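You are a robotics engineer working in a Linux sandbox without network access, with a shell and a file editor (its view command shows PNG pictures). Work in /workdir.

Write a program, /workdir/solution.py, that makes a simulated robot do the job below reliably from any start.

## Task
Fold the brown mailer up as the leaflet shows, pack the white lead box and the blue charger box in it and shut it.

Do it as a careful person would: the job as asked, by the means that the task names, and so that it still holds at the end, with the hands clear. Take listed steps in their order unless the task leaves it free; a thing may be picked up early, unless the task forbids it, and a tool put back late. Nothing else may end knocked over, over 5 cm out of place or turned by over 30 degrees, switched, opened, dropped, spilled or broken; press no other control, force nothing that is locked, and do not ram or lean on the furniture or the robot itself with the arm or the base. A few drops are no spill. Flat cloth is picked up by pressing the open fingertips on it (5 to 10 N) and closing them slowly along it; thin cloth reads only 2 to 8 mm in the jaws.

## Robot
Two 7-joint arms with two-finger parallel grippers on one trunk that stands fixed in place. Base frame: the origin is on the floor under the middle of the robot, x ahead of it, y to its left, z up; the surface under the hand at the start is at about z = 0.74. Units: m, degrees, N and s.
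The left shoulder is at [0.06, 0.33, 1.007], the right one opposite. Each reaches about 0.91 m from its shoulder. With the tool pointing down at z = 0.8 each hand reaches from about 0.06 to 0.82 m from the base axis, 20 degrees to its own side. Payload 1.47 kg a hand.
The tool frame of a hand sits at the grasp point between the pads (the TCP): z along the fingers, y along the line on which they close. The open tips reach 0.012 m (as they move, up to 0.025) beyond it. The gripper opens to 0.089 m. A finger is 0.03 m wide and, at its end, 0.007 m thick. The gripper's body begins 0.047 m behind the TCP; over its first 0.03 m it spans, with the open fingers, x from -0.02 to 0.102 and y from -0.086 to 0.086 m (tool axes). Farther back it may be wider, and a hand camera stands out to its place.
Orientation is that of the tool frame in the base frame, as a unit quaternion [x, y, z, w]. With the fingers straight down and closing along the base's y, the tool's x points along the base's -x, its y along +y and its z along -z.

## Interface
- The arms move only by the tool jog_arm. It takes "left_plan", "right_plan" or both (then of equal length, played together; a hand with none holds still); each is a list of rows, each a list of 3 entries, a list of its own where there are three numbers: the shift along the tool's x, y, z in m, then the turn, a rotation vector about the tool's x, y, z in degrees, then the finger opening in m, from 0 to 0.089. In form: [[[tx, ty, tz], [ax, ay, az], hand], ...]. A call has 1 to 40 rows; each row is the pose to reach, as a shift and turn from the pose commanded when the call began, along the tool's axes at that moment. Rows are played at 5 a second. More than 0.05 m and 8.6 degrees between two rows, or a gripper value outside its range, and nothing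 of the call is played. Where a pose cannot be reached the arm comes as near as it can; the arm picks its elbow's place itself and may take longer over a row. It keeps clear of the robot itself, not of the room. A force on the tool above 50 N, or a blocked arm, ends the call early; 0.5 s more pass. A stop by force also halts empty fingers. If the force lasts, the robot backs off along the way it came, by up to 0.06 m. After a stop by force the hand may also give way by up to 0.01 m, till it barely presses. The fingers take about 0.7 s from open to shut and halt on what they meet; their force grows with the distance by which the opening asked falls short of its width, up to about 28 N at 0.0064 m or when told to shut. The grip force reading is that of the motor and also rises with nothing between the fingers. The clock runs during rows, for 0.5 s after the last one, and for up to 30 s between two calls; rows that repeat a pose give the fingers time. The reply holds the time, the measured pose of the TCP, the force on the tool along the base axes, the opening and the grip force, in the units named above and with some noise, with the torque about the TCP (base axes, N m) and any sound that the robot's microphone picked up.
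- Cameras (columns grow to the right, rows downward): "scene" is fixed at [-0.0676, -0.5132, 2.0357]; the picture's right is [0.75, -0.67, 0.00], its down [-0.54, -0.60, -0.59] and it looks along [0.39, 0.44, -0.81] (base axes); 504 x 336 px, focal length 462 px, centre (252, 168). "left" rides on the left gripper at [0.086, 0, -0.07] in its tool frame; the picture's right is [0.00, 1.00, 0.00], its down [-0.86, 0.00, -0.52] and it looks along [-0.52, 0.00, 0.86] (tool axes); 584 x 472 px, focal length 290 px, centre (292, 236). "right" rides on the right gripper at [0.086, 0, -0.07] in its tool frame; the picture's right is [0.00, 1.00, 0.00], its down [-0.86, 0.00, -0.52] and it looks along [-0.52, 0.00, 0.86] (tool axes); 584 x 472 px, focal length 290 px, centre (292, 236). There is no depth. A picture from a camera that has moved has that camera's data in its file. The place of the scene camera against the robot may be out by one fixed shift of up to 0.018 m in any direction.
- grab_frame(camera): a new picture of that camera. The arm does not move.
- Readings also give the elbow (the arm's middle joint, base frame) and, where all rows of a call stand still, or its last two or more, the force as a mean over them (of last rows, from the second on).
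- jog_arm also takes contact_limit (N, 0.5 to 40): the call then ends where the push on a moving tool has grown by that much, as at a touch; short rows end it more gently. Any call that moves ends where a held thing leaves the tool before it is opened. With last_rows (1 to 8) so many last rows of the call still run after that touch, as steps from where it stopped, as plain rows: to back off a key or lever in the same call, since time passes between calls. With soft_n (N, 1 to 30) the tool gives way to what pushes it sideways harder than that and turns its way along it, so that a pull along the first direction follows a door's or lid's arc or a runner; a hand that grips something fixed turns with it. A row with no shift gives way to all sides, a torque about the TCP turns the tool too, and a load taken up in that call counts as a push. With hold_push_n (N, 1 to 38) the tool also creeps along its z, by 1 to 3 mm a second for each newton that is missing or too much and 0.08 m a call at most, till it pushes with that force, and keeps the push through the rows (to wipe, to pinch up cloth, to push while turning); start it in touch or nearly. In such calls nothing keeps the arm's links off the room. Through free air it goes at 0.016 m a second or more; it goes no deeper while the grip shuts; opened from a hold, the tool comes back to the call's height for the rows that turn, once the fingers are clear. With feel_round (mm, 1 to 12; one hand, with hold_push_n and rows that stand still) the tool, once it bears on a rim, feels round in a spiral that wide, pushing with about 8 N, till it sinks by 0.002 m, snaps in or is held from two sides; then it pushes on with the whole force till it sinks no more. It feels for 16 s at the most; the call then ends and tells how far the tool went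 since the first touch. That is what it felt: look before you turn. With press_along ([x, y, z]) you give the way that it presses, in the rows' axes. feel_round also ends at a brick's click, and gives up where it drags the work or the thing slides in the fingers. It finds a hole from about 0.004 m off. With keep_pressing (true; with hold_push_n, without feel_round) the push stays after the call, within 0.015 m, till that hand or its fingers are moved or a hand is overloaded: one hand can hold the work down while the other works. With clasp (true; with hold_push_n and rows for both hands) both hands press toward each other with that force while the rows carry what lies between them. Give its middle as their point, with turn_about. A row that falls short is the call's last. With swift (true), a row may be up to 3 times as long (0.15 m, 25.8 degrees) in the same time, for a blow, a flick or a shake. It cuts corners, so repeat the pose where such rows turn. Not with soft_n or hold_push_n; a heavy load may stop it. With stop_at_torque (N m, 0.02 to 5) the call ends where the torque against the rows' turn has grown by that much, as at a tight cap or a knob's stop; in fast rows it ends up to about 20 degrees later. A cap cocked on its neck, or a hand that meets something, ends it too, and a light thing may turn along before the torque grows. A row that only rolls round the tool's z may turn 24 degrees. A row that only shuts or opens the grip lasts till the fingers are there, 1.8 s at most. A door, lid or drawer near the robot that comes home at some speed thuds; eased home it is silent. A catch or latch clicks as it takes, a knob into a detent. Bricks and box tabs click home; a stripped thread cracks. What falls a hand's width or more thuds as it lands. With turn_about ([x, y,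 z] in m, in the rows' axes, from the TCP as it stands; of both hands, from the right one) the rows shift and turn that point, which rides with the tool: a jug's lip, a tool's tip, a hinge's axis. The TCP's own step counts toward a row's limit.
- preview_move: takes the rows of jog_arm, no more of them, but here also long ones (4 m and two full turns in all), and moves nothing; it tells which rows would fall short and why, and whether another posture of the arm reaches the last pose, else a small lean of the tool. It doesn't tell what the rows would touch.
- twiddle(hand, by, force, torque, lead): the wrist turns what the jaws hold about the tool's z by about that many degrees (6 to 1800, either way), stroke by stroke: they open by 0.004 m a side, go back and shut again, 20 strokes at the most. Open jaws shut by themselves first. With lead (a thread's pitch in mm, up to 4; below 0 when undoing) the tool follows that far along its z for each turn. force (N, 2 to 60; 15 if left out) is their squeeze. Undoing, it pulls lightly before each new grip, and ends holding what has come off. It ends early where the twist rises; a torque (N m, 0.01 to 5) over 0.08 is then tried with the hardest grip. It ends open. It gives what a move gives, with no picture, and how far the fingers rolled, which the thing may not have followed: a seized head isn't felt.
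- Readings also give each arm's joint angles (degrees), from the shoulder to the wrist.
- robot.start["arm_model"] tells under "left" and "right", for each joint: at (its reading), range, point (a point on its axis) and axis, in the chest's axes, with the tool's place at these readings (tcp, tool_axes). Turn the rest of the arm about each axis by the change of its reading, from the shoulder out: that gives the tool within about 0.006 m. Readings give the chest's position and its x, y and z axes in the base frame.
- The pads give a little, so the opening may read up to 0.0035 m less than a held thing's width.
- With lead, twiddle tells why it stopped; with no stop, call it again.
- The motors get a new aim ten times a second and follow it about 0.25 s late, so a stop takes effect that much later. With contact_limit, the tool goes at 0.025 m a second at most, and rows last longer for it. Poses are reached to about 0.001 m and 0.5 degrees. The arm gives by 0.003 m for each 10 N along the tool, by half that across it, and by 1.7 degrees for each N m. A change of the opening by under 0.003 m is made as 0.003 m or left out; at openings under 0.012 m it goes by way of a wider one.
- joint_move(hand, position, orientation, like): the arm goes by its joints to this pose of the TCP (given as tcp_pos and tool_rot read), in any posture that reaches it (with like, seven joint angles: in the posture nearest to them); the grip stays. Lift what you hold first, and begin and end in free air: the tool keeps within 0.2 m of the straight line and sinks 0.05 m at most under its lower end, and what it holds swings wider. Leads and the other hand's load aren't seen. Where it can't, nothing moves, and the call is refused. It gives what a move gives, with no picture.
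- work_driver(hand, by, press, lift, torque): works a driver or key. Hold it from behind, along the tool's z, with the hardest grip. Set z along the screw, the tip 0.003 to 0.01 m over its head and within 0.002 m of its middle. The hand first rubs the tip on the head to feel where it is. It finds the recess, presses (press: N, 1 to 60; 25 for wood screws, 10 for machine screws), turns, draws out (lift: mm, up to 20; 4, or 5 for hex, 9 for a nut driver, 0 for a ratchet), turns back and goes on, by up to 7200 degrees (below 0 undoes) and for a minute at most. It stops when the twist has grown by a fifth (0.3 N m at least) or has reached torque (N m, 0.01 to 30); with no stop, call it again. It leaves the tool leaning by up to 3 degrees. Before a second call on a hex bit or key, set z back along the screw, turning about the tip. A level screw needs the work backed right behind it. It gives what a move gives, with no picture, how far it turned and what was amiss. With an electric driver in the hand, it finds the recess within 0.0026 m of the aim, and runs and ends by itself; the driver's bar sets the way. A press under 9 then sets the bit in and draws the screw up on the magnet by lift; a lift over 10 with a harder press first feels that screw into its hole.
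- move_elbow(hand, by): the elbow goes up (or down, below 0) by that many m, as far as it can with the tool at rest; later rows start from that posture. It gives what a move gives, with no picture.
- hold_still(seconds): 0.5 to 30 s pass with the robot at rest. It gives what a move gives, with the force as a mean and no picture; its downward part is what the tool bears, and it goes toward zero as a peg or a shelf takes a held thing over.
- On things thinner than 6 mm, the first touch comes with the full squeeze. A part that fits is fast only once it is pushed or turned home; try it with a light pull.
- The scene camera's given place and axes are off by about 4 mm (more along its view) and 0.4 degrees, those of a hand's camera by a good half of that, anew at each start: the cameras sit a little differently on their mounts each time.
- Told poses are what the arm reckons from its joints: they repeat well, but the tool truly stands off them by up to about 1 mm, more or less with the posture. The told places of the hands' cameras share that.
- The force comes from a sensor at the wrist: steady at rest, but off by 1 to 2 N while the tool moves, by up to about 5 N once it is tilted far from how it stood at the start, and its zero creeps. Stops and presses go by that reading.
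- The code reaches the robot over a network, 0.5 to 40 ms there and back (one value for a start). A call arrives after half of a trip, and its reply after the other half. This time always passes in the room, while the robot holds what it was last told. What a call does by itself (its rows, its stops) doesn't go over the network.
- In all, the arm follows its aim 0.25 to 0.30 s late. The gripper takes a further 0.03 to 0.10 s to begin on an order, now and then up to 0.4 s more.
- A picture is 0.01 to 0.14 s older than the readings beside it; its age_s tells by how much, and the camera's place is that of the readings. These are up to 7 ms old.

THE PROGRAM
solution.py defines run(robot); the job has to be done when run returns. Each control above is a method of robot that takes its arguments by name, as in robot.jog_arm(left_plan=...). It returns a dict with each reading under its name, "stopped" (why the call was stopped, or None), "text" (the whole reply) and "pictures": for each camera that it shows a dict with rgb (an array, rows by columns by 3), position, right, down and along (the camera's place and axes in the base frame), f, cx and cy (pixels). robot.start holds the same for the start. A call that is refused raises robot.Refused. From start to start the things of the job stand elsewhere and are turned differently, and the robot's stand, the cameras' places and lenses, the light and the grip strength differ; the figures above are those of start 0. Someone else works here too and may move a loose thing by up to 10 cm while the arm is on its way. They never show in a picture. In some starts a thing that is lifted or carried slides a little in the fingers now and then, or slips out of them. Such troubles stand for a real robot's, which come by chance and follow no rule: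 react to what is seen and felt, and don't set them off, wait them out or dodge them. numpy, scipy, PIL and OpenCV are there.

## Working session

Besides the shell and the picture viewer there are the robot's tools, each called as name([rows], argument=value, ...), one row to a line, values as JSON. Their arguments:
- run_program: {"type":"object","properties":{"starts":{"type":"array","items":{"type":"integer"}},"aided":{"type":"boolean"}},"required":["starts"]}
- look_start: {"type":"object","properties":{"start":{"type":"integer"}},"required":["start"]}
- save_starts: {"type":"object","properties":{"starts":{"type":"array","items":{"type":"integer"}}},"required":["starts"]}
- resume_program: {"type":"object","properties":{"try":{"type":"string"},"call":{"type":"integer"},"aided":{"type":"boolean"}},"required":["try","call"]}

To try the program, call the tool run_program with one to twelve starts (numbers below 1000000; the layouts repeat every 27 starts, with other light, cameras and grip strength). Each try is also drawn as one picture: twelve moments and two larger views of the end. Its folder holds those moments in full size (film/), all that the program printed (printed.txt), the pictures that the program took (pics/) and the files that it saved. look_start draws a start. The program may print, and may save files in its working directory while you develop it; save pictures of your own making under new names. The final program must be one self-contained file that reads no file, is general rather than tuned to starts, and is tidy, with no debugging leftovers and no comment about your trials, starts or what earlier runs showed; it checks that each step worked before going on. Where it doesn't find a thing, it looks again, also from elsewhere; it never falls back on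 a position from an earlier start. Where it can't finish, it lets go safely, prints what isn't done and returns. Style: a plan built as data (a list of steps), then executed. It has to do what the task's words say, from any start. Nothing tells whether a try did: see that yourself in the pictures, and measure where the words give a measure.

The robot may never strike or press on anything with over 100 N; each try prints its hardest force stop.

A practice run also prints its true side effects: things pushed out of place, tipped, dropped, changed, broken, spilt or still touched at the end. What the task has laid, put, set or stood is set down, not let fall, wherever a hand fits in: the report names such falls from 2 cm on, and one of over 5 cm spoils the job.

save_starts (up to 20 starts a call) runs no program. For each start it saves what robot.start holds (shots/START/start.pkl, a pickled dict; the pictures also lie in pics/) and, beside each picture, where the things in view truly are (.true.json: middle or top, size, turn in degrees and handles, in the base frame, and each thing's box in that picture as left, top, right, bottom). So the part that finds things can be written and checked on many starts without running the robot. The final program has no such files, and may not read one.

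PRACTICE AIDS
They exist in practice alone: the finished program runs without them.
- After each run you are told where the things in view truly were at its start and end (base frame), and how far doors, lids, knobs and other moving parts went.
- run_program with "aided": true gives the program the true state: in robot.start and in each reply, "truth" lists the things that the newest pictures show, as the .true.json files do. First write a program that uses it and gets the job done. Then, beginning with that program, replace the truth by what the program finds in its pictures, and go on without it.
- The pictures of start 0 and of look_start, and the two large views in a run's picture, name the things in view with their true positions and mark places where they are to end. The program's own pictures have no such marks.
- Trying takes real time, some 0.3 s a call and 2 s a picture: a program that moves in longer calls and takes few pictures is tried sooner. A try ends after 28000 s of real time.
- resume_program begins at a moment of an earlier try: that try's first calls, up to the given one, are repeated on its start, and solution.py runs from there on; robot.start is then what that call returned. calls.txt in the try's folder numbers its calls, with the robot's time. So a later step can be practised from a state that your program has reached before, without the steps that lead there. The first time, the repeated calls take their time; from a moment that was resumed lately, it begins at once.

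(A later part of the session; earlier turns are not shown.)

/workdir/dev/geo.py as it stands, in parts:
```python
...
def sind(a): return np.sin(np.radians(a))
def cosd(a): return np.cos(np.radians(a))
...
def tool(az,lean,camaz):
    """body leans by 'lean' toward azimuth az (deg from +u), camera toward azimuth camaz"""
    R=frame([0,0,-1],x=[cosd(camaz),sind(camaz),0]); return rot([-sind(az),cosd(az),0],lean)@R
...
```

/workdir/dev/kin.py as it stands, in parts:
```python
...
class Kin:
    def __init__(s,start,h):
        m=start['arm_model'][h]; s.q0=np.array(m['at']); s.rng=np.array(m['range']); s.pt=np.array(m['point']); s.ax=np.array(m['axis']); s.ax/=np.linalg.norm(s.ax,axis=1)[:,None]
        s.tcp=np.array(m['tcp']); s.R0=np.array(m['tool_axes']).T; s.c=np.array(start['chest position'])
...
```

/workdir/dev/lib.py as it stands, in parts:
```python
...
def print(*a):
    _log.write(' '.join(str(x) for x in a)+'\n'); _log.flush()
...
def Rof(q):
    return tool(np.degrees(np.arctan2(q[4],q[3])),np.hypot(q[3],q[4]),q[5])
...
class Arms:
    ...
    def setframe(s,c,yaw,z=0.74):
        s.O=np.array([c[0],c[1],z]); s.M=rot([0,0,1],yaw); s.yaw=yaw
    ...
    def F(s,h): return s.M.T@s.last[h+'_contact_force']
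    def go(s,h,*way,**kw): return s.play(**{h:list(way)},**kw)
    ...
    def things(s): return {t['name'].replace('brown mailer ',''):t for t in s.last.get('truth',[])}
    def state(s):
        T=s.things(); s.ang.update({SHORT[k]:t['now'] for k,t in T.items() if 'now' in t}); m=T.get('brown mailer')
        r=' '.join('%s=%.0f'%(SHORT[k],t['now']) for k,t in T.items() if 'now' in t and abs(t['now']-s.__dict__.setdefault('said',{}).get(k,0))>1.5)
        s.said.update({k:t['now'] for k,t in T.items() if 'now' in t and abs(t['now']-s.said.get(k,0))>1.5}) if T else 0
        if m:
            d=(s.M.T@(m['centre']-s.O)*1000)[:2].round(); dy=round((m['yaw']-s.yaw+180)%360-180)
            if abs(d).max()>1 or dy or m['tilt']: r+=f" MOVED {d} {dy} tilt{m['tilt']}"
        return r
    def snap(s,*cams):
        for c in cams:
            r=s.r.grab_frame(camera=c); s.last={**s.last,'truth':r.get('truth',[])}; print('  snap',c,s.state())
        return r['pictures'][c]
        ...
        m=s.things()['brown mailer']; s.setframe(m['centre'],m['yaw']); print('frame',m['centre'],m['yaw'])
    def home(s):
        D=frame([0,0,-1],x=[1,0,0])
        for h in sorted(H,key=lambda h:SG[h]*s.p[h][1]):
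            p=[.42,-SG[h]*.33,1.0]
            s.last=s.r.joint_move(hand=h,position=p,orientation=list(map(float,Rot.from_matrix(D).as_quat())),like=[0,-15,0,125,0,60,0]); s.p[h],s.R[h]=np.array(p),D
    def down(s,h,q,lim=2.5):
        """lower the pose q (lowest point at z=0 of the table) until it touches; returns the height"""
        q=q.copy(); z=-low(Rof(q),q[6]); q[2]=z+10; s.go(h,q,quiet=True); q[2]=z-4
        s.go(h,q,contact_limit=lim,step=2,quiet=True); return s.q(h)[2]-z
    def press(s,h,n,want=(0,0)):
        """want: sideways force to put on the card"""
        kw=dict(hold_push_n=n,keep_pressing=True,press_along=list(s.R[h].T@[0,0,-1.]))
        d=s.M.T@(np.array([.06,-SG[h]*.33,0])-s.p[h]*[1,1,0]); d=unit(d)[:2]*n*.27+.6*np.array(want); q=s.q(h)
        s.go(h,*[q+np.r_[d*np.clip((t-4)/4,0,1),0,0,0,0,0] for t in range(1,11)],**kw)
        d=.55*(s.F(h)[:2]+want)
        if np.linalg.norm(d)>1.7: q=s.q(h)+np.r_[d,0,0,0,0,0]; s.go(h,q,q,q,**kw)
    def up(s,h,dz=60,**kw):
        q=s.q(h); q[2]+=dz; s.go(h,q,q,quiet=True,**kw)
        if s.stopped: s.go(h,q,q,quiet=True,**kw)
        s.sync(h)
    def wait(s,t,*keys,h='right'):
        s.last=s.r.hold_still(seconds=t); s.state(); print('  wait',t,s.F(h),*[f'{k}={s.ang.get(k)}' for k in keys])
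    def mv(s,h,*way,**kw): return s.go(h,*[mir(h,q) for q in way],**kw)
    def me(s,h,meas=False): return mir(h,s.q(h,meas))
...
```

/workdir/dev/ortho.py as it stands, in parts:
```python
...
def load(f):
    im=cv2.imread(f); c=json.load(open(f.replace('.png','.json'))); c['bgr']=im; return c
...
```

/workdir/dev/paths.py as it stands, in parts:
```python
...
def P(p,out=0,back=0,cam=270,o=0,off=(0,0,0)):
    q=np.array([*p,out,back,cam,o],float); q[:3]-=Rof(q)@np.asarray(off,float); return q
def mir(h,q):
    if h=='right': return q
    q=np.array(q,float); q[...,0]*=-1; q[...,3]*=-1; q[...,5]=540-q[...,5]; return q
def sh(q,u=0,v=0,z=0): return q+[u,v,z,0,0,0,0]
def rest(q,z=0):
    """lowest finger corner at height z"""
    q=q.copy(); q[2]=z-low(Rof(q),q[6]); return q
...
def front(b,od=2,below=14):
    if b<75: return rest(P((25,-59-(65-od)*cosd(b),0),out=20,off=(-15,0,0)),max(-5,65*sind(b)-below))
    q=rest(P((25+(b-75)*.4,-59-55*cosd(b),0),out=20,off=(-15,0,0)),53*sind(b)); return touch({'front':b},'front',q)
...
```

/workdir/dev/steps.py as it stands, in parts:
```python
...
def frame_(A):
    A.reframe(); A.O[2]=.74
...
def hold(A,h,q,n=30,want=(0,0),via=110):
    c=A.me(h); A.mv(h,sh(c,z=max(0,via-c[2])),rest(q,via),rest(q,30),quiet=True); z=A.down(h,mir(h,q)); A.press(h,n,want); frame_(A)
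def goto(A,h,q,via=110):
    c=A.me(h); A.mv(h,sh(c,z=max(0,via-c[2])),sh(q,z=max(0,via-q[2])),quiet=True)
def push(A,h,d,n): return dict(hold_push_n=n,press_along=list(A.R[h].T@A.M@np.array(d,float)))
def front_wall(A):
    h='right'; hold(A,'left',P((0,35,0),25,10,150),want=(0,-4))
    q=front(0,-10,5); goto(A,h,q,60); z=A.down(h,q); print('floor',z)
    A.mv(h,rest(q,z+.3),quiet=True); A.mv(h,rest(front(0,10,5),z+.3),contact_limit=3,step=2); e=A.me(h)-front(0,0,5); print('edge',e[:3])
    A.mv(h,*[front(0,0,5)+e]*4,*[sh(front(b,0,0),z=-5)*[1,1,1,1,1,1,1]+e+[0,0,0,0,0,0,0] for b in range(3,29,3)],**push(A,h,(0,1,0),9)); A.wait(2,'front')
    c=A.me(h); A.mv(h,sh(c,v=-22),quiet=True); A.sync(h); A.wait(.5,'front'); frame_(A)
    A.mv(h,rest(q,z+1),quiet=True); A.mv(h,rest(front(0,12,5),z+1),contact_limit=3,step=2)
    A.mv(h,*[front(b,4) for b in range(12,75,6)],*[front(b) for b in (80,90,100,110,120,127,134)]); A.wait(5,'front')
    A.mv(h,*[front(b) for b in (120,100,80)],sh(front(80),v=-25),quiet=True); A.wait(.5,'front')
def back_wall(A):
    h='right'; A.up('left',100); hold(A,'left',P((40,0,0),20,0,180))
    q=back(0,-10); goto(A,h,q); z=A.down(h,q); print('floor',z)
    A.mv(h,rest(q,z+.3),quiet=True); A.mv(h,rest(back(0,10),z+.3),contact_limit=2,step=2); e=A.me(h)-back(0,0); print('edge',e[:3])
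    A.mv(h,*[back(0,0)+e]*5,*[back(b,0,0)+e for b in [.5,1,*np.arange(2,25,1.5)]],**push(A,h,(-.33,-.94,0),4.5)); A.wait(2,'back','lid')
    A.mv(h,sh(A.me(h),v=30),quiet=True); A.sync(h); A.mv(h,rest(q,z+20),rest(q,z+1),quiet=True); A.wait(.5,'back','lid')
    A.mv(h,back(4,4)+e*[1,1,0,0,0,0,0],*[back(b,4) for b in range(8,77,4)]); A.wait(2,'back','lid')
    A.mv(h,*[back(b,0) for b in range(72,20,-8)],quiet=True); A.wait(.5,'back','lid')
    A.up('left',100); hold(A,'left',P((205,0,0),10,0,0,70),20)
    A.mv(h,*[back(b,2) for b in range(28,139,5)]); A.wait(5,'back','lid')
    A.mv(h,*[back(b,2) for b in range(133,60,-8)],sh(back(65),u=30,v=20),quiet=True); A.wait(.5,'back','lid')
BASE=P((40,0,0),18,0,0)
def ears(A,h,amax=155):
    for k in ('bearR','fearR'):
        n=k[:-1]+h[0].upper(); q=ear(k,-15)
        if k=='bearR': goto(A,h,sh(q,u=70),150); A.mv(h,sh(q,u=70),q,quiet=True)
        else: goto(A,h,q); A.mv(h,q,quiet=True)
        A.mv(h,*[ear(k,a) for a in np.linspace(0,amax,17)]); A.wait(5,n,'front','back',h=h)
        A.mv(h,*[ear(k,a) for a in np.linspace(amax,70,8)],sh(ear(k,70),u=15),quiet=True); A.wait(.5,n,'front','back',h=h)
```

resume_program(try="024_start0", call=41, aided=true)

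```text
start 0: the program ran to its end; ended at 90 s after 8 calls; force stops 1, the hardest at 50 N; side effects: mailer is still touched; picture: runs/025_start0/film.png
truly, at the start (base frame, m): brown mailer middle [0.494, 0.072, 0.741], turned -79.0 degrees; white lead box middle [0.563, 0.469, 0.749], turned 119.0 degrees; brown mailer inside top [0.498, 0.073, 0.743], turned -79.0 degrees; blue charger box middle [0.595, -0.254, 0.751], turned 138.0 degrees; brown mailer left inner wall middle [0.455, 0.27, 0.741], turned to 0.0 degrees (shut 90.0, open 0.0); brown mailer left wall top middle [0.461, 0.236, 0.741], turned to 0.0 degrees (shut 90.0, open 0.0); brown mailer left outer wall middle [0.468, 0.2, 0.741], turned to -0.0 degrees (shut 90.0, open 0.0); brown mailer left back ear middle [0.559, 0.208, 0.741], turned to 0.0 degrees (shut 90.0, open 0.0); brown mailer left front ear middle [0.382, 0.173, 0.741], turned to -0.0 degrees (shut 90.0, open 0.0); brown mailer left lid wing middle [0.651, 0.216, 0.741], turned to 0.0 degrees (shut 90.0, open 0.0); brown mailer back wall middle [0.584, 0.09, 0.741], turned to -0.0 degrees (shut 90.0, open 0.0); brown mailer front wall middle [0.404, 0.054, 0.741], turned to 0.0 degrees (shut 90.0, open 0.0); brown mailer lid middle [0.672, 0.107, 0.741], turned to -0.0 degrees (shut 90.0, open 0.0); brown mailer tuck flap middle [0.756, 0.124, 0.741], turned to -0.0 degrees (shut 90.0, open 0.0); brown mailer right back ear middle [0.606, -0.03, 0.741], turned to 0.0 degrees (shut 90.0, open 0.0); brown mailer right outer wall middle [0.519, -0.057, 0.741], turned to -0.0 degrees (shut 90.0, open 0.0)
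truly, at the end (base frame, m): brown mailer middle [0.451, 0.014, 0.741], turned -87.0 degrees; white lead box middle [0.563, 0.469, 0.749], turned 119.0 degrees; brown mailer inside top [0.455, 0.015, 0.743], turned -87.0 degrees; blue charger box middle [0.595, -0.254, 0.751], turned 138.0 degrees; brown mailer front wall middle [0.385, 0.01, 0.773], turned to 76.4 degrees (shut 90.0, open 0.0); brown mailer left outer wall middle [0.443, 0.145, 0.742], turned to 0.0 degrees (shut 90.0, open 0.0); brown mailer right lid wing middle [0.64, -0.086, 0.742], turned to 0.3 degrees (shut 90.0, open 0.0); brown mailer left front ear middle [0.378, 0.131, 0.772], turned to 0.0 degrees (shut 90.0, open 0.0); brown mailer back wall middle [0.543, 0.02, 0.742], turned to 0.5 degrees (shut 90.0, open 0.0); brown mailer left wall top middle [0.441, 0.181, 0.742], turned to 0.1 degrees (shut 90.0, open 0.0); brown mailer right back ear middle [0.549, -0.101, 0.742], turned to 0.0 degrees (shut 90.0, open 0.0); brown mailer lid middle [0.632, 0.025, 0.742], turned to -0.8 degrees (shut 90.0, open 0.0); brown mailer left inner wall middle [0.439, 0.216, 0.742], turned to -0.0 degrees (shut 90.0, open 0.0); brown mailer tuck flap middle [0.718, 0.03, 0.742], turned to 0.7 degrees (shut 90.0, open 0.0); brown mailer right outer wall middle [0.459, -0.116, 0.742], turned to 0.0 degrees (shut 90.0, open 0.0); brown mailer right front ear middle [0.392, -0.111, 0.772], turned to 0.0 degrees (shut 90.0, open 0.0)
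truly, parts that move: brown mailer left inner wall turns from 90 (shut) to 0 (open) degrees: 0 at the start, 0 to 0 on the way, -0 at the end; brown mailer left wall top turns from 90 (shut) to 0 (open) degrees: 0 at the start, 0 to 0.1 on the way, 0.1 at the end; brown mailer left outer wall turns from 90 (shut) to 0 (open) degrees: -0 at the start, -0 to -0 on the way, 0 at the end; brown mailer left back ear turns from 90 (shut) to 0 (open) degrees: 0 at the start, 0 to 0 on the way, 0 at the end; brown mailer left front ear turns from 90 (shut) to 0 (open) degrees: -0 at the start, -0 to -0 on the way, 0 at the end; brown mailer left lid wing turns from 90 (shut) to 0 (open) degrees: 0 at the start, 0 to 0 on the way, 0 at the end; brown mailer back wall turns from 90 (shut) to 0 (open) degrees: -0 at the start, -0 to 10.8 on the way, 0.5 at the end; brown mailer front wall turns from 90 (shut) to 0 (open) degrees: 0 at the start, 0 to 76.5 on the way, 76.4 at the end
```

```bash
cd /workdir; dev/L | cut -c1-250; grep -h "stopped in row 23" runs/024_start0/log.txt | cut -c100-500
```

```text
/workdir/runs/025_start0/
  snap scene front=76 MOVED [-14. 452.] 4 tilt0
frame [0.452, 0.014, 0.741] -86.0
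edge [ 1.3 -0.6  0.4]
t83  r[113.7 238.4   4.4] e[-0.4 -0.2  0.5] F[1.2 5.1 0.8] o0 |l F[ 0. -1. 30.]   
t84  r[114.9 236.9  13.5] e[ 1.1 -1.2 -1. ] F[2.  3.6 0.3] o0 |l F[-0. -1. 30.]   back=2 MOVED [0. 0.] -1 tilt0
[3.9, 19.2, 27.6, 136.8, 28.7, 15.8, -85.1] [-1.0, 0.0, 30.4] [152.2, -63.2, -127.5, 92.4, -24.2, 28.8, -146.0]
t85  r[114.4 235.3  26. ] e[-0.5 -0.3 -0.5] F[2.5 3.2 0.4] o0 |l F[-0. -1. 30.]   wingR=3 back=5 lid=4 MOVED [0. 0.] -1 tilt0
[3.9, 19.2, 27.6, 136.8, 28.7, 15.8, -85.1] [-1.1, 0.1, 30.3] [151.4, -61.9, -126.5, 93.2, -24.1, 29.7, -145.3]
t87  r[114.3 232.9  39.1] e[-0.  -0.1  0.3] F[1.8 2.6 0.1] o0 |l F[-0. -1. 30.]   wingR=5 back=8 lid=6 MOVED [0. 0.] -1 tilt0
[3.9, 19.2, 27.6, 136.8, 28.7, 15.8, -85.1] [-0.9, 0.0, 30.0] [150.4, -60.5, -125.4, 94.1, -23.9, 30.5, -144.8]
t88  r[113.8 229.4  51.9] e[-0.4 -0.2  0.1] F[2.  2.8 0.2] o0 |l F[-1. -1. 31.]   wingR=7 back=11 lid=8 MOVED [0. 0.] -1 tilt0
[3.9, 19.2, 27.6, 136.8, 28.7, 15.8, -85.1] [-1.5, 0.4, 31.3] [149.5, -59.1, -124.2, 94.8, -23.8, 31.8, -144.4]
t89  r[111.9 223.6  62.8] e[-1.8 -1.5 -1.4] F[ 0.4 -0.9  0.4] o0 |l F[-1. -1.  2.] touch ['stopped in row 3 (left hand): the force on the tool passed its limit at 50 N (the readings are from after the stop); the commanded pose is now the measured one
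[3.9, 19.0, 27.7, 136.9, 28.6, 15.9, -85.0] [-1.0, 1.0, 2.5] [148.2, -58.1, -122.6, 96.1, -23.6, 32.7, -144.5]
t90  r[110.2 212.6  75.1] e[-1.5 -5.8  0.4] F[ 0.5 -0.7  0.6] o0    MOVED [-0. -1.] -1 tilt0
[3.9, 19.0, 27.6, 136.9, 28.6, 16.0, -84.9] [-0.7, 0.7, 1.7] [146.3, -56.1, -120.9, 98.8, -23.4, 32.7, -144.0]
ed in row 23 (left hand): the force on the tool passed its limit at 50 N (the readings are from after the stop); the commanded pose is now the measured one'] 
```

```bash
cd /workdir; cat > dev/ex.py <<'E'
from steps import *
def run(robot):
    A=Arms(robot); h='right'; A.setframe([.452,.014],-86)
    c=A.me(h)
    for i in range(1,16):
        A.mv(h,c+[0,-.4*i,1.2*i,0,0,0,0],quiet=True); A.state(); L=A.last
        print(i,L['left_contact_force'],L['left_torque'],L['left_tcp_pos'],L['left_opening'],A.F(h),A.ang['back'],A.things()['brown mailer']['foot_top_z'],L['stopped'])
    A.snap('left')
E
```

```text
(no output)
```

resume_program(try="025_start0", call=47, aided=true)

```text
start 0: the program ran to its end; ended at 99 s after 16 calls; force stops 0; side effects: mailer is still touched; picture: runs/026_start0/film.png
truly, at the start (base frame, m): brown mailer middle [0.494, 0.072, 0.741], turned -79.0 degrees; white lead box middle [0.563, 0.469, 0.749], turned 119.0 degrees; brown mailer inside top [0.498, 0.073, 0.743], turned -79.0 degrees; blue charger box middle [0.595, -0.254, 0.751], turned 138.0 degrees; brown mailer left inner wall middle [0.455, 0.27, 0.741], turned to 0.0 degrees (shut 90.0, open 0.0); brown mailer left wall top middle [0.461, 0.236, 0.741], turned to 0.0 degrees (shut 90.0, open 0.0); brown mailer left outer wall middle [0.468, 0.2, 0.741], turned to -0.0 degrees (shut 90.0, open 0.0); brown mailer left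 back ear middle [0.559, 0.208, 0.741], turned to 0.0 degrees (shut 90.0, open 0.0); brown mailer left front ear middle [0.382, 0.173, 0.741], turned to -0.0 degrees (shut 90.0, open 0.0); brown mailer left lid wing middle [0.651, 0.216, 0.741], turned to 0.0 degrees (shut 90.0, open 0.0); brown mailer back wall middle [0.584, 0.09, 0.741], turned to -0.0 degrees (shut 90.0, open 0.0); brown mailer front wall middle [0.404, 0.054, 0.741], turned to 0.0 degrees (shut 90.0, open 0.0); brown mailer lid middle [0.672, 0.107, 0.741], turned to -0.0 degrees (shut 90.0, open 0.0); brown mailer tuck flap middle [0.756, 0.124, 0.741], turned to -0.0 degrees (shut 90.0, open 0.0); brown mailer right back ear middle [0.606, -0.03, 0.741], turned to 0.0 degrees (shut 90.0, open 0.0); brown mailer right outer wall middle [0.519, -0.057, 0.741], turned to -0.0 degrees (shut 90.0, open 0.0)
truly, at the end (base frame, m): brown mailer middle [0.452, 0.014, 0.741], turned -87.0 degrees; white lead box middle [0.563, 0.469, 0.749], turned 119.0 degrees; brown mailer inside top [0.456, 0.014, 0.743], turned -87.0 degrees; blue charger box middle [0.595, -0.254, 0.751], turned 138.0 degrees; brown mailer front wall middle [0.385, 0.01, 0.773], turned to 76.4 degrees (shut 90.0, open 0.0); brown mailer left outer wall middle [0.444, 0.145, 0.742], turned to 0.0 degrees (shut 90.0, open 0.0); brown mailer right lid wing middle [0.64, -0.086, 0.742], turned to 0.4 degrees (shut 90.0, open 0.0); brown mailer left front ear middle [0.378, 0.131, 0.772], turned to 0.0 degrees (shut 90.0, open 0.0); brown mailer back wall middle [0.543, 0.02, 0.742], turned to 0.5 degrees (shut 90.0, open 0.0); brown mailer left back ear middle [0.534, 0.14, 0.742], turned to 0.0 degrees (shut 90.0, open 0.0);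 brown mailer left wall top middle [0.442, 0.181, 0.742], turned to 0.1 degrees (shut 90.0, open 0.0); brown mailer right back ear middle [0.549, -0.102, 0.742], turned to 0.0 degrees (shut 90.0, open 0.0); brown mailer lid middle [0.633, 0.025, 0.742], turned to -0.8 degrees (shut 90.0, open 0.0); brown mailer left inner wall middle [0.439, 0.216, 0.742], turned to -0.0 degrees (shut 90.0, open 0.0); brown mailer tuck flap middle [0.719, 0.03, 0.742], turned to 0.6 degrees (shut 90.0, open 0.0); brown mailer right outer wall middle [0.459, -0.117, 0.742], turned to 0.0 degrees (shut 90.0, open 0.0)
truly, parts that move: brown mailer left inner wall turns from 90 (shut) to 0 (open) degrees: 0 at the start, 0 to 0 on the way, -0 at the end; brown mailer left wall top turns from 90 (shut) to 0 (open) degrees: 0 at the start, 0 to 0.1 on the way, 0.1 at the end; brown mailer left outer wall turns from 90 (shut) to 0 (open) degrees: -0 at the start, -0 to -0 on the way, 0 at the end; brown mailer left back ear turns from 90 (shut) to 0 (open) degrees: 0 at the start, 0 to 0 on the way, 0 at the end; brown mailer left front ear turns from 90 (shut) to 0 (open) degrees: -0 at the start, -0 to -0 on the way, 0 at the end; brown mailer left lid wing turns from 90 (shut) to 0 (open) degrees: 0 at the start, 0 to 0 on the way, 0 at the end; brown mailer back wall turns from 90 (shut) to 0 (open) degrees: -0 at the start, -0 to 12.4 on the way, 0.5 at the end; brown mailer front wall turns from 90 (shut) to 0 (open) degrees: 0 at the start, 0 to 76.4 on the way, 76.4 at the end
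```

```bash
cd /workdir; dev/L | cut -c1-200
```

```text
/workdir/runs/026_start0/
1 [-0.9, 0.0, 30.3] [0.18, 0.05, 0.0] [0.4531, 0.0622, 0.7705] 0.0 [1.8 2.7 0.3] 11.1 [0.74, 0.743] None
2 [-1.0, -0.1, 30.3] [0.19, 0.03, 0.0] [0.4531, 0.0622, 0.7705] 0.0 [1.9 2.6 0.1] 11.3 [0.74, 0.743] None
3 [-0.7, -0.2, 29.9] [0.18, 0.05, 0.0] [0.4531, 0.0622, 0.7705] 0.0 [1.5 2.9 0.1] 11.7 [0.74, 0.743] None
4 [-0.9, -0.1, 30.1] [0.17, 0.02, 0.02] [0.4531, 0.0622, 0.7705] 0.0 [1.3 2.7 0.2] 12.0 [0.74, 0.743] None
5 [-0.8, 0.1, 30.1] [0.16, 0.06, -0.02] [0.4531, 0.0622, 0.7705] 0.0 [1.3 2.6 0.1] 12.2 [0.74, 0.743] None
6 [-1.0, 0.0, 30.2] [0.16, 0.05, 0.01] [0.4531, 0.0622, 0.7705] 0.0 [1.2 2.5 0.1] 12.4 [0.74, 0.743] None
7 [-1.1, 0.2, 31.0] [0.19, 0.06, -0.04] [0.453, 0.0622, 0.7705] 0.0 [ 0.7 -0.9  0.7] 0.5 [0.74, 0.743] None
8 [-0.9, 0.1, 30.2] [0.17, 0.05, -0.01] [0.453, 0.0622, 0.7705] 0.0 [ 0.5 -0.8  0.7] 0.5 [0.74, 0.743] None
9 [-0.8, 0.0, 30.3] [0.17, 0.05, -0.01] [0.453, 0.0622, 0.7705] 0.0 [ 0.3 -0.8  0.4] 0.5 [0.74, 0.743] None
10 [-0.8, 0.1, 30.6] [0.17, 0.06, 0.0] [0.453, 0.0622, 0.7705] 0.0 [ 0.4 -0.7  0.6] 0.5 [0.74, 0.743] None
11 [-0.8, 0.1, 30.4] [0.17, 0.07, -0.01] [0.453, 0.0622, 0.7705] 0.0 [ 0.6 -0.6  0.6] 0.5 [0.74, 0.743] None
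12 [-0.6, -0.1, 29.7] [0.16, 0.05, 0.0] [0.4531, 0.0622, 0.7705] 0.0 [ 0.4 -0.4  0.6] 0.5 [0.74, 0.743] None
13 [-0.7, 0.0, 30.3] [0.17, 0.06, 0.0] [0.453, 0.0622, 0.7705] 0.0 [ 0.3 -0.8  0.4] 0.5 [0.74, 0.743] None
14 [-0.8, 0.1, 30.0] [0.16, 0.06, -0.01] [0.4531, 0.0622, 0.7705] 0.0 [ 0.5 -0.7  0.6] 0.5 [0.74, 0.743] None
15 [-0.8, 0.0, 29.9] [0.16, 0.06, 0.0] [0.4531, 0.0622, 0.7705] 0.0 [ 0.4 -0.7  0.5] 0.5 [0.74, 0.743] None
  snap left  MOVED [0. 0.] -1 tilt0
```

```bash
cd /workdir/dev; cat >> paths.py <<'E'
class Edge:
    """a free edge of the flat blank: point, outward normal, way the flap lies, radius, side the hand leans to, finger side used"""
    def __init__(s,E,az,fold,R,lean,face):
        s.E=np.array([*E,0.]); s.n=np.array([cosd(az),sind(az),0]); s.f=np.array([cosd(fold),sind(fold),0]); s.R=R
        s.t=np.array([cosd(az+90*lean),sind(az+90*lean),0]); s.face=face; s.cam=(az+(180 if face>0 else 0))%360; s.lean=lean
    def pose(s,b,roll,od=0,below=0,o=14):
        C=s.E-s.f*s.R*(1-cosd(b))-od*s.n+[0,0,s.R*sind(b)-below]
        cam=s.cam+s.lean*3*np.clip(roll/6,-1,1)*np.clip((70-b)/30,0,1); y=tool(0,0,s.cam)[:,1]@s.t
        return P(C,*(roll*s.t[:2]),cam,o,off=(15*s.face,-(o/2+6)*np.sign(y),0))
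FRONT=Edge((14,-124),270,270,65,1,-1)
WING=Edge((100,227.7),71,90,168.7,-1,1)
SIDE=Edge((235,-13),0,0,137,1,1)
E
python3 - <<'E'
s=open('lib.py').read()
s=s.replace("""        if np.linalg.norm(d)>1.7: q=s.q(h)+np.r_[d,0,0,0,0,0]; s.go(h,q,q,q,**kw)""","""        if np.linalg.norm(d)>1.7: q=s.q(h)+np.r_[d,0,0,0,0,0]; s.go(h,q,q,q,**kw); d0=d0+d
        s.__dict__.setdefault('pre',{})[h]=np.r_[-d0,n*.4]""").replace("; q=s.q(h)\n        s.go(h,*[q+np.r_[d*","; q=s.q(h); d0=d\n        s.go(h,*[q+np.r_[d*")
s=s.replace("q=s.q(h); q[2]+=dz; s.go(h,q,q,quiet=True,**kw)\n        if s.stopped: s.go(h,q,q,quiet=True,**kw)","q=s.q(h); d=np.r_[s.__dict__.setdefault('pre',{}).pop(h,np.zeros(3)),0,0,0,0]; w=[q+d*k for k in (.3,.6,.9,1.2)] if d.any() else []\n        q=q+d; q[2]+=dz; s.go(h,*w,q,q,quiet=True,**kw)\n        if s.stopped: s.go(h,q,q,quiet=True,**kw)")
open('lib.py','w').write(s)
s=open('steps.py').read()
a=s.index("def back_wall"); b=s.index("    A.up('left',100); hold(A,'left',P((205")
s=s[:a]+'''def lift(A,h,E,n,roll,b1,via=110):
    q=E.pose(0,-6,-10); goto(A,h,q,via); z=A.down(h,mir(h,q)); z=max(z,-3)
    A.mv(h,rest(q,z+.2),quiet=True); A.mv(h,rest(E.pose(0,-6,10),z+.2),contact_limit=2,step=2,quiet=True)
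    e=A.me(h)-E.pose(0,-6); e[3:]=0; print('floor %.1f edge'%z,e[:3],A.stopped)
    T=np.linspace(0,1,15); B=b1*T**1.3; Z=E.R*sind(B)
    rolls=np.minimum(np.minimum(roll,-6+np.maximum(0,np.arange(15)-1)*6),np.degrees(np.arcsin(np.clip((Z-1)/26,0,1))))
    d=-E.n*[SG[h],1,1]
    A.mv(h,*[E.pose(0,-6)+e]*5,*[E.pose(b,r)+e for b,r in zip(B,rolls)],**push(A,h,d,n),astep=8.4)
    print('   creep',(A.me(h)-E.pose(b1,rolls[-1])-e)[:3]); return e*[1,1,0,0,0,0,0]
def back_wall(A):
    h='right'; A.up('left',100); hold(A,'left',P((40,0,0),20,0,180),25)
    e=lift(A,h,WING,5.5,35,25)
    A.mv(h,*[WING.pose(b,35,3)+e for b in range(28,77,4)]); A.wait(2,'back','lid')
    A.mv(h,*[WING.pose(b,35,0)+e for b in range(72,20,-8)],quiet=True); A.wait(.5,'back','lid')
    if A.ang['back']<20: raise RuntimeError
'''+s[b:]
open('steps.py','w').write(s)
E
python3 - <<'E'
from paths import *
np.set_printoptions(precision=1,suppress=True)
for E in (FRONT,WING,SIDE):
    for b,r in ((0,-6),(10,30)):
        q=E.pose(b,r); R=Rof(q); print(q,[ (q[:3]+R@[15*E.face,y,0]) for y in (-13,13)])
E
cat > ex.py <<'E'
from steps import *
def run(robot):
    A=Arms(robot); A.snap('scene'); frame_(A); A.pre={'left':np.array([13,16,12])}
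    back_wall(A)
    A.up('left',100); hold(A,'left',BASE); A.snap('scene')
    ears(A,'right')
E
```

```text
[  26.1 -139.7    1.3   -6.     0.   267.    14. ] [array([  39.8, -125.4,    2.7]), array([  14., -124.,    0.])]
[  25.9 -137.3    4.4   30.    -0.   273.    14. ] [array([  36.5, -121.7,   -1.7]), array([  14. , -123. ,   11.3])]
[116.6 238.6   1.3  -5.7   2.  254.   14. ] [array([124.9, 220.6,   2.7]), array([100. , 227.7,   0. ])]
[115.9 234.8  22.4  28.4  -9.8 248.   14. ] [array([120.8, 216.5,  16.3]), array([100. , 225.1,  29.3])]
[250.7  -0.9   1.3  -0.   -6.  177.   14. ] [array([235., -13.,   0.]), array([236.4,  12.8,   2.7])]
[247.2  -1.1  16.9   0.   30.  183.   14. ] [array([232.9, -13. ,  23.8]), array([231.6,   9.5,  10.8])]
```

resume_program(try="023_start0", call=29, aided=true)

```text
start 0: the program crashed; ended at 75 s after 7 calls; force stops 0; side effects: mailer is still touched; picture: runs/027_start0/film.png
truly, at the start (base frame, m): brown mailer middle [0.494, 0.072, 0.741], turned -79.0 degrees; white lead box middle [0.563, 0.469, 0.749], turned 119.0 degrees; brown mailer inside top [0.498, 0.073, 0.743], turned -79.0 degrees; blue charger box middle [0.595, -0.254, 0.751], turned 138.0 degrees; brown mailer left inner wall middle [0.455, 0.27, 0.741], turned to 0.0 degrees (shut 90.0, open 0.0); brown mailer left wall top middle [0.461, 0.236, 0.741], turned to 0.0 degrees (shut 90.0, open 0.0); brown mailer left outer wall middle [0.468, 0.2, 0.741], turned to -0.0 degrees (shut 90.0, open 0.0); brown mailer left back ear middle [0.559, 0.208, 0.741], turned to 0.0 degrees (shut 90.0, open 0.0); brown mailer left front ear middle [0.382, 0.173, 0.741], turned to -0.0 degrees (shut 90.0, open 0.0); brown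 mailer left lid wing middle [0.651, 0.216, 0.741], turned to 0.0 degrees (shut 90.0, open 0.0); brown mailer back wall middle [0.584, 0.09, 0.741], turned to -0.0 degrees (shut 90.0, open 0.0); brown mailer front wall middle [0.404, 0.054, 0.741], turned to 0.0 degrees (shut 90.0, open 0.0); brown mailer lid middle [0.672, 0.107, 0.741], turned to -0.0 degrees (shut 90.0, open 0.0); brown mailer tuck flap middle [0.756, 0.124, 0.741], turned to -0.0 degrees (shut 90.0, open 0.0); brown mailer right back ear middle [0.606, -0.03, 0.741], turned to 0.0 degrees (shut 90.0, open 0.0); brown mailer right outer wall middle [0.519, -0.057, 0.741], turned to -0.0 degrees (shut 90.0, open 0.0)
truly, at the end (base frame, m): brown mailer middle [0.463, 0.003, 0.741], turned -87.0 degrees; white lead box middle [0.563, 0.469, 0.749], turned 119.0 degrees; brown mailer inside top [0.467, 0.003, 0.743], turned -87.0 degrees; blue charger box middle [0.595, -0.254, 0.751], turned 138.0 degrees; brown mailer left outer wall middle [0.455, 0.134, 0.742], turned to 0.0 degrees (shut 90.0, open 0.0); brown mailer front wall middle [0.396, -0.001, 0.773], turned to 76.3 degrees (shut 90.0, open 0.0); brown mailer left front ear middle [0.389, 0.12, 0.772], turned to 0.0 degrees (shut 90.0, open 0.0); brown mailer left back ear middle [0.545, 0.129, 0.742], turned to 0.0 degrees (shut 90.0, open 0.0); brown mailer back wall middle [0.554, 0.009, 0.741], turned to 0.0 degrees (shut 90.0, open 0.0); brown mailer right lid wing middle [0.651, -0.097, 0.742], turned to 0.0 degrees (shut 90.0, open 0.0); brown mailer left inner wall middle [0.45, 0.205, 0.742], turned to -0.0 degrees (shut 90.0, open 0.0); brown mailer tuck flap middle [0.73, 0.019, 0.741], turned to 0.0 degrees (shut 90.0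, open 0.0); brown mailer lid middle [0.644, 0.014, 0.741], turned to -0.0 degrees (shut 90.0, open 0.0); brown mailer right front ear middle [0.404, -0.122, 0.772], turned to 0.0 degrees (shut 90.0, open 0.0); brown mailer right back ear middle [0.56, -0.113, 0.742], turned to 0.0 degrees (shut 90.0, open 0.0); brown mailer right outer wall middle [0.471, -0.128, 0.742], turned to 0.0 degrees (shut 90.0, open 0.0)
truly, parts that move: brown mailer left inner wall turns from 90 (shut) to 0 (open) degrees: 0 at the start, 0 to 0 on the way, -0 at the end; brown mailer left wall top turns from 90 (shut) to 0 (open) degrees: 0 at the start, 0 to 0.1 on the way, 0.1 at the end; brown mailer left outer wall turns from 90 (shut) to 0 (open) degrees: -0 at the start, -0 to -0 on the way, 0 at the end; brown mailer left back ear turns from 90 (shut) to 0 (open) degrees: 0 at the start, 0 to 0 on the way, 0 at the end; brown mailer left front ear turns from 90 (shut) to 0 (open) degrees: -0 at the start, -0 to -0 on the way, 0 at the end; brown mailer left lid wing turns from 90 (shut) to 0 (open) degrees: 0 at the start, 0 to 0 on the way, 0 at the end; brown mailer back wall turns from 90 (shut) to 0 (open) degrees: -0 at the start, -0 to -0 on the way, 0 at the end; brown mailer front wall turns from 90 (shut) to 0 (open) degrees: 0 at the start, 0 to 76.5 on the way, 76.3 at the end
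Traceback (most recent call last):
  File "/workdir/dev/ex.py", line 4, in run
    back_wall(A)
    ~~~~~~~~~^^^
  File "/workdir/dev/steps.py", line 41, in back_wall
    e=lift(A,h,WING,5.5,35,25)
  File "/workdir/dev/steps.py", line 31, in lift
    q=E.pose(0,-6,-10); goto(A,h,q,via); z=A.down(h,mir(h,q)); z=max(z,-3)
                        ~~~~^^^^^^^^^^^
  File "/workdir/dev/steps.py", line 19, in goto
    c=A.me(h); A.mv(h,sh(c,z=max(0,via-c[2])),sh(q,z=max(0,via-q[2])),quiet=True)
               ~~~~^^^^^^^^^^^^^^^^^^^^^^^^^^^^^^^^^^^^^^^^^^^^^^^^^^^^^^^^^^^^^^
  File "/workdir/dev/lib.py", line 116, in mv
    def mv(s,h,*way,**kw): return s.go(h,*[mir(h,q) for q in way],**kw)
                                  ~~~~^^^^^^^^^^^^^^^^^^^^^^^^^^^^^^^^^
  File "/workdir/dev/lib.py", line 43, in go
    def go(s,h,*way,**kw): return s.play(**{h:list(way)},**kw)
                                  ~~~~~~^^^^^^^^^^^^^^^^^^^^^^
  File "/workdir/dev/lib.py", line 74, in play
    if short: raise RuntimeError('short')
              ^^^^^^^^^^^^^^^^^^^^^^^^^^^
RuntimeError: short
```

```bash
cd /workdir; dev/L | cut -c1-200
```

```text
/workdir/runs/027_start0/
  snap scene front=76 MOVED [-14. 456.] 3 tilt0
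frame [0.456, 0.014, 0.741] -87.0
t72  l[-39.6  -0.2   8. ] e[ 4.3  5.2 -0.6] F[ 1.7 -0.7 24.3] o0    MOVED [11.  6.] 0 tilt0
frame [0.463, 0.003, 0.741] -87.0
t75  r[115.5 230.5 109.9] e[ -4.3 -17.6  -0.1] F[0.2 0.1 0.3] o14 |l F[ 2. -1. 24.]  ['right hand out of reach, approached as far as the arm can: row 13 (row 13: joint 1 at its end (1 is at the should
```

```bash
cd /workdir/dev; python3 - <<'E'
import pickle
st=pickle.load(open('../shots/0/start.pkl','rb')); m=st['arm_model']['right']; print(m['range'],m['axis'][0],m['point'][0])
s=open('lib.py').read()
s=s.replace("""    def home(s):""","""    def home(s,*hs):""").replace("for h in sorted(H,key=lambda h:SG[h]*s.p[h][1]):","for h in hs or sorted(H,key=lambda h:SG[h]*s.p[h][1]):")
s+='''    def reset(s,h):
        j=s.last[h+'_joint angles']; print('   joints',h,j)
        if abs(j[2])>50 or abs(j[0])>70:
            c=s.me(h); s.mv(h,sh(c,z=max(0,120-c[2])),P((330,-20,230),cam=c[5],o=c[6]),quiet=True)
            R=Rot.from_matrix(s.R[h]).as_quat(); j=s.last[h+'_joint angles']
            s.last=s.r.joint_move(hand=h,position=list(map(float,s.p[h])),orientation=list(map(float,R)),like=[0,-15,0,125,0,60,j[6]]); print('   ->',s.last[h+'_joint angles'])
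'''
open('lib.py','w').write(s)
s=open('steps.py').read()
a=s.index("    q=front(0,-10,5)"); b=s.index("    A.mv(h,*[front(b) for b in (120,100,80)]")
s=s[:a]+'''    e=lift(A,h,FRONT,9,25,33,60)
    A.mv(h,*[FRONT.pose(b,25,3)+e for b in range(39,70,6)],*[front(b)+e for b in (80,90,100,110,120,127,134)]); A.wait(5,'front')
'''+s[b:]
s=s.replace("    e=lift(A,h,WING","    A.reset(h); e=lift(A,h,WING")
open('steps.py','w').write(s)
E
cat > ex.py <<'E'
from steps import *
def run(robot):
    A=Arms(robot); A.snap('scene'); frame_(A)
    front_wall(A); back_wall(A)
    A.up('left',100); hold(A,'left',BASE); A.snap('scene')
    ears(A,'right')
E
```

```text
[[-175.0, 175.0], [-116.0, 118.0], [-175.0, 175.0], [-3.0, 181.0], [-175.0, 175.0], [-95.0, 178.0], [-175.0, 175.0]] [0.0, 0.0, 1.0] [0.06, -0.33, 0.0]
```

resume_program(try="014_start0", call=8, aided=true)

```text
start 0: the program crashed; ended at 74 s after 23 calls; force stops 0; side effects: mailer is still touched; picture: runs/028_start0/film.png
truly, at the start (base frame, m): brown mailer middle [0.494, 0.072, 0.741], turned -79.0 degrees; white lead box middle [0.563, 0.469, 0.749], turned 119.0 degrees; brown mailer inside top [0.498, 0.073, 0.743], turned -79.0 degrees; blue charger box middle [0.595, -0.254, 0.751], turned 138.0 degrees; brown mailer left inner wall middle [0.455, 0.27, 0.741], turned to 0.0 degrees (shut 90.0, open 0.0); brown mailer left wall top middle [0.461, 0.236, 0.741], turned to 0.0 degrees (shut 90.0, open 0.0); brown mailer left outer wall middle [0.468, 0.2, 0.741], turned to -0.0 degrees (shut 90.0, open 0.0); brown mailer left back ear middle [0.559, 0.208, 0.741], turned to 0.0 degrees (shut 90.0, open 0.0); brown mailer left front ear middle [0.382, 0.173, 0.741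], turned to -0.0 degrees (shut 90.0, open 0.0); brown mailer left lid wing middle [0.651, 0.216, 0.741], turned to 0.0 degrees (shut 90.0, open 0.0); brown mailer back wall middle [0.584, 0.09, 0.741], turned to -0.0 degrees (shut 90.0, open 0.0); brown mailer front wall middle [0.404, 0.054, 0.741], turned to 0.0 degrees (shut 90.0, open 0.0); brown mailer lid middle [0.672, 0.107, 0.741], turned to -0.0 degrees (shut 90.0, open 0.0); brown mailer tuck flap middle [0.756, 0.124, 0.741], turned to -0.0 degrees (shut 90.0, open 0.0); brown mailer right back ear middle [0.606, -0.03, 0.741], turned to 0.0 degrees (shut 90.0, open 0.0); brown mailer right outer wall middle [0.519, -0.057, 0.741], turned to -0.0 degrees (shut 90.0, open 0.0)
truly, at the end (base frame, m): brown mailer middle [0.463, 0.014, 0.741], turned -85.0 degrees; white lead box middle [0.563, 0.469, 0.749], turned 119.0 degrees; brown mailer inside top [0.467, 0.015, 0.743], turned -85.0 degrees; blue charger box middle [0.595, -0.254, 0.751], turned 138.0 degrees; brown mailer front wall middle [0.395, 0.008, 0.772], turned to 73.8 degrees (shut 90.0, open 0.0); brown mailer left outer wall middle [0.451, 0.145, 0.742], turned to 0.0 degrees (shut 90.0, open 0.0); brown mailer left front ear middle [0.384, 0.129, 0.771], turned to 0.0 degrees (shut 90.0, open 0.0); brown mailer back wall middle [0.554, 0.023, 0.741], turned to 0.0 degrees (shut 90.0, open 0.0); brown mailer left wall top middle [0.448, 0.181, 0.742], turned to 0.1 degrees (shut 90.0, open 0.0); brown mailer left back ear middle [0.542, 0.143, 0.742], turned to 0.0 degrees (shut 90.0, open 0.0); brown mailer right lid wing middle [0.654, -0.08, 0.742], turned to 0.0 degrees (shut 90.0, open 0.0); brown mailer left inner wall middle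 [0.445, 0.216, 0.742], turned to -0.0 degrees (shut 90.0, open 0.0); brown mailer right outer wall middle [0.474, -0.116, 0.742], turned to 0.1 degrees (shut 90.0, open 0.0); brown mailer tuck flap middle [0.729, 0.038, 0.742], turned to 0.0 degrees (shut 90.0, open 0.0); brown mailer lid middle [0.643, 0.031, 0.741], turned to -0.0 degrees (shut 90.0, open 0.0); brown mailer right back ear middle [0.563, -0.098, 0.742], turned to 0.1 degrees (shut 90.0, open 0.0)
truly, parts that move: brown mailer left inner wall turns from 90 (shut) to 0 (open) degrees: 0 at the start, 0 to 0 on the way, -0 at the end; brown mailer left wall top turns from 90 (shut) to 0 (open) degrees: 0 at the start, 0 to 0.1 on the way, 0.1 at the end; brown mailer left outer wall turns from 90 (shut) to 0 (open) degrees: -0 at the start, -0 to -0 on the way, 0 at the end; brown mailer left back ear turns from 90 (shut) to 0 (open) degrees: 0 at the start, 0 to 0 on the way, 0 at the end; brown mailer left front ear turns from 90 (shut) to 0 (open) degrees: -0 at the start, -0 to -0 on the way, 0 at the end; brown mailer left lid wing turns from 90 (shut) to 0 (open) degrees: 0 at the start, 0 to 0 on the way, 0 at the end; brown mailer back wall turns from 90 (shut) to 0 (open) degrees: -0 at the start, -0 to -0 on the way, 0 at the end; brown mailer front wall turns from 90 (shut) to 0 (open) degrees: 0 at the start, 0 to 128.2 on the way, 73.8 at the end
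Traceback (most recent call last):
  File "/workdir/dev/ex.py", line 4, in run
    front_wall(A); back_wall(A)
                   ~~~~~~~~~^^^
  File "/workdir/dev/steps.py", line 37, in back_wall
    A.reset(h); e=lift(A,h,WING,5.5,35,25)
                  ~~~~^^^^^^^^^^^^^^^^^^^^
  File "/workdir/dev/steps.py", line 27, in lift
    q=E.pose(0,-6,-10); goto(A,h,q,via); z=A.down(h,mir(h,q)); z=max(z,-3)
                        ~~~~^^^^^^^^^^^
  File "/workdir/dev/steps.py", line 19, in goto
    c=A.me(h); A.mv(h,sh(c,z=max(0,via-c[2])),sh(q,z=max(0,via-q[2])),quiet=True)
               ~~~~^^^^^^^^^^^^^^^^^^^^^^^^^^^^^^^^^^^^^^^^^^^^^^^^^^^^^^^^^^^^^^
  File "/workdir/dev/lib.py", line 116, in mv
    def mv(s,h,*way,**kw): return s.go(h,*[mir(h,q) for q in way],**kw)
                                  ~~~~^^^^^^^^^^^^^^^^^^^^^^^^^^^^^^^^^
  File "/workdir/dev/lib.py", line 43, in go
    def go(s,h,*way,**kw): return s.play(**{h:list(way)},**kw)
                                  ~~~~~~^^^^^^^^^^^^^^^^^^^^^^
  File "/workdir/dev/lib.py", line 74, in play
    if short: raise RuntimeError('short')
              ^^^^^^^^^^^^^^^^^^^^^^^^^^^
RuntimeError: short
```

```bash
cd /workdir; dev/L | cut -c1-200
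```

```text
/workdir/runs/028_start0/
  snap scene  MOVED [-14. 456.] 3 tilt0
frame [0.456, 0.014, 0.742] -87.0
t25  l[ 0.6 35.4  7.5] e[ 4.9  8.8 -1.5] F[ 2.3  2.5 29.6] o0   
frame [0.456, 0.014, 0.741] -87.0
floor -3.0 edge [-0.2  0.1 -2.4] True
t42  r[  27.  -135.4   24.8] e[ 0.7 -7.7 -2.4] F[ 0.7 -9.7 -1. ] o13 |l F[ 2.  3. 29.]   front=19
   creep [ 0.7 -7.7 -2.4]
t45  r[ 47.7 -33.1  46.5] e[-0.7  5.2  3.9] F[-1.1 -3.   2.1] o0 |l F[-1.  5. 29.]   front=128 MOVED [-2.  6.] 2 tilt0
  wait 5 [-1.1 -2.7  1.9] front=128.2
  wait 0.5 [ 0.3 -0.5  0.2] front=73.9
t63  l[-39.8   1.    7.8] e[ 4.1  5.5 -0.5] F[ 2.1 -0.9 24.3] o0    MOVED [0. 7.] 2 tilt0
frame [0.463, 0.014, 0.741] -85.0
   joints right [-46.8, 13.0, 87.0, 149.9, 10.1, 16.9, -153.4]
   -> [32.1, -13.4, -27.8, 124.9, -6.7, 67.3, -175.2]
t74  r[125.1 241.2 112.5] e[ 5.3 -6.8  2.5] F[0.3 0.1 0.2] o13 |l F[ 2. -1. 25.]  ['right hand out of reach, approached as far as the arm can: row 12 (row 12: the arm is stretched; short by 0.009 m an
```

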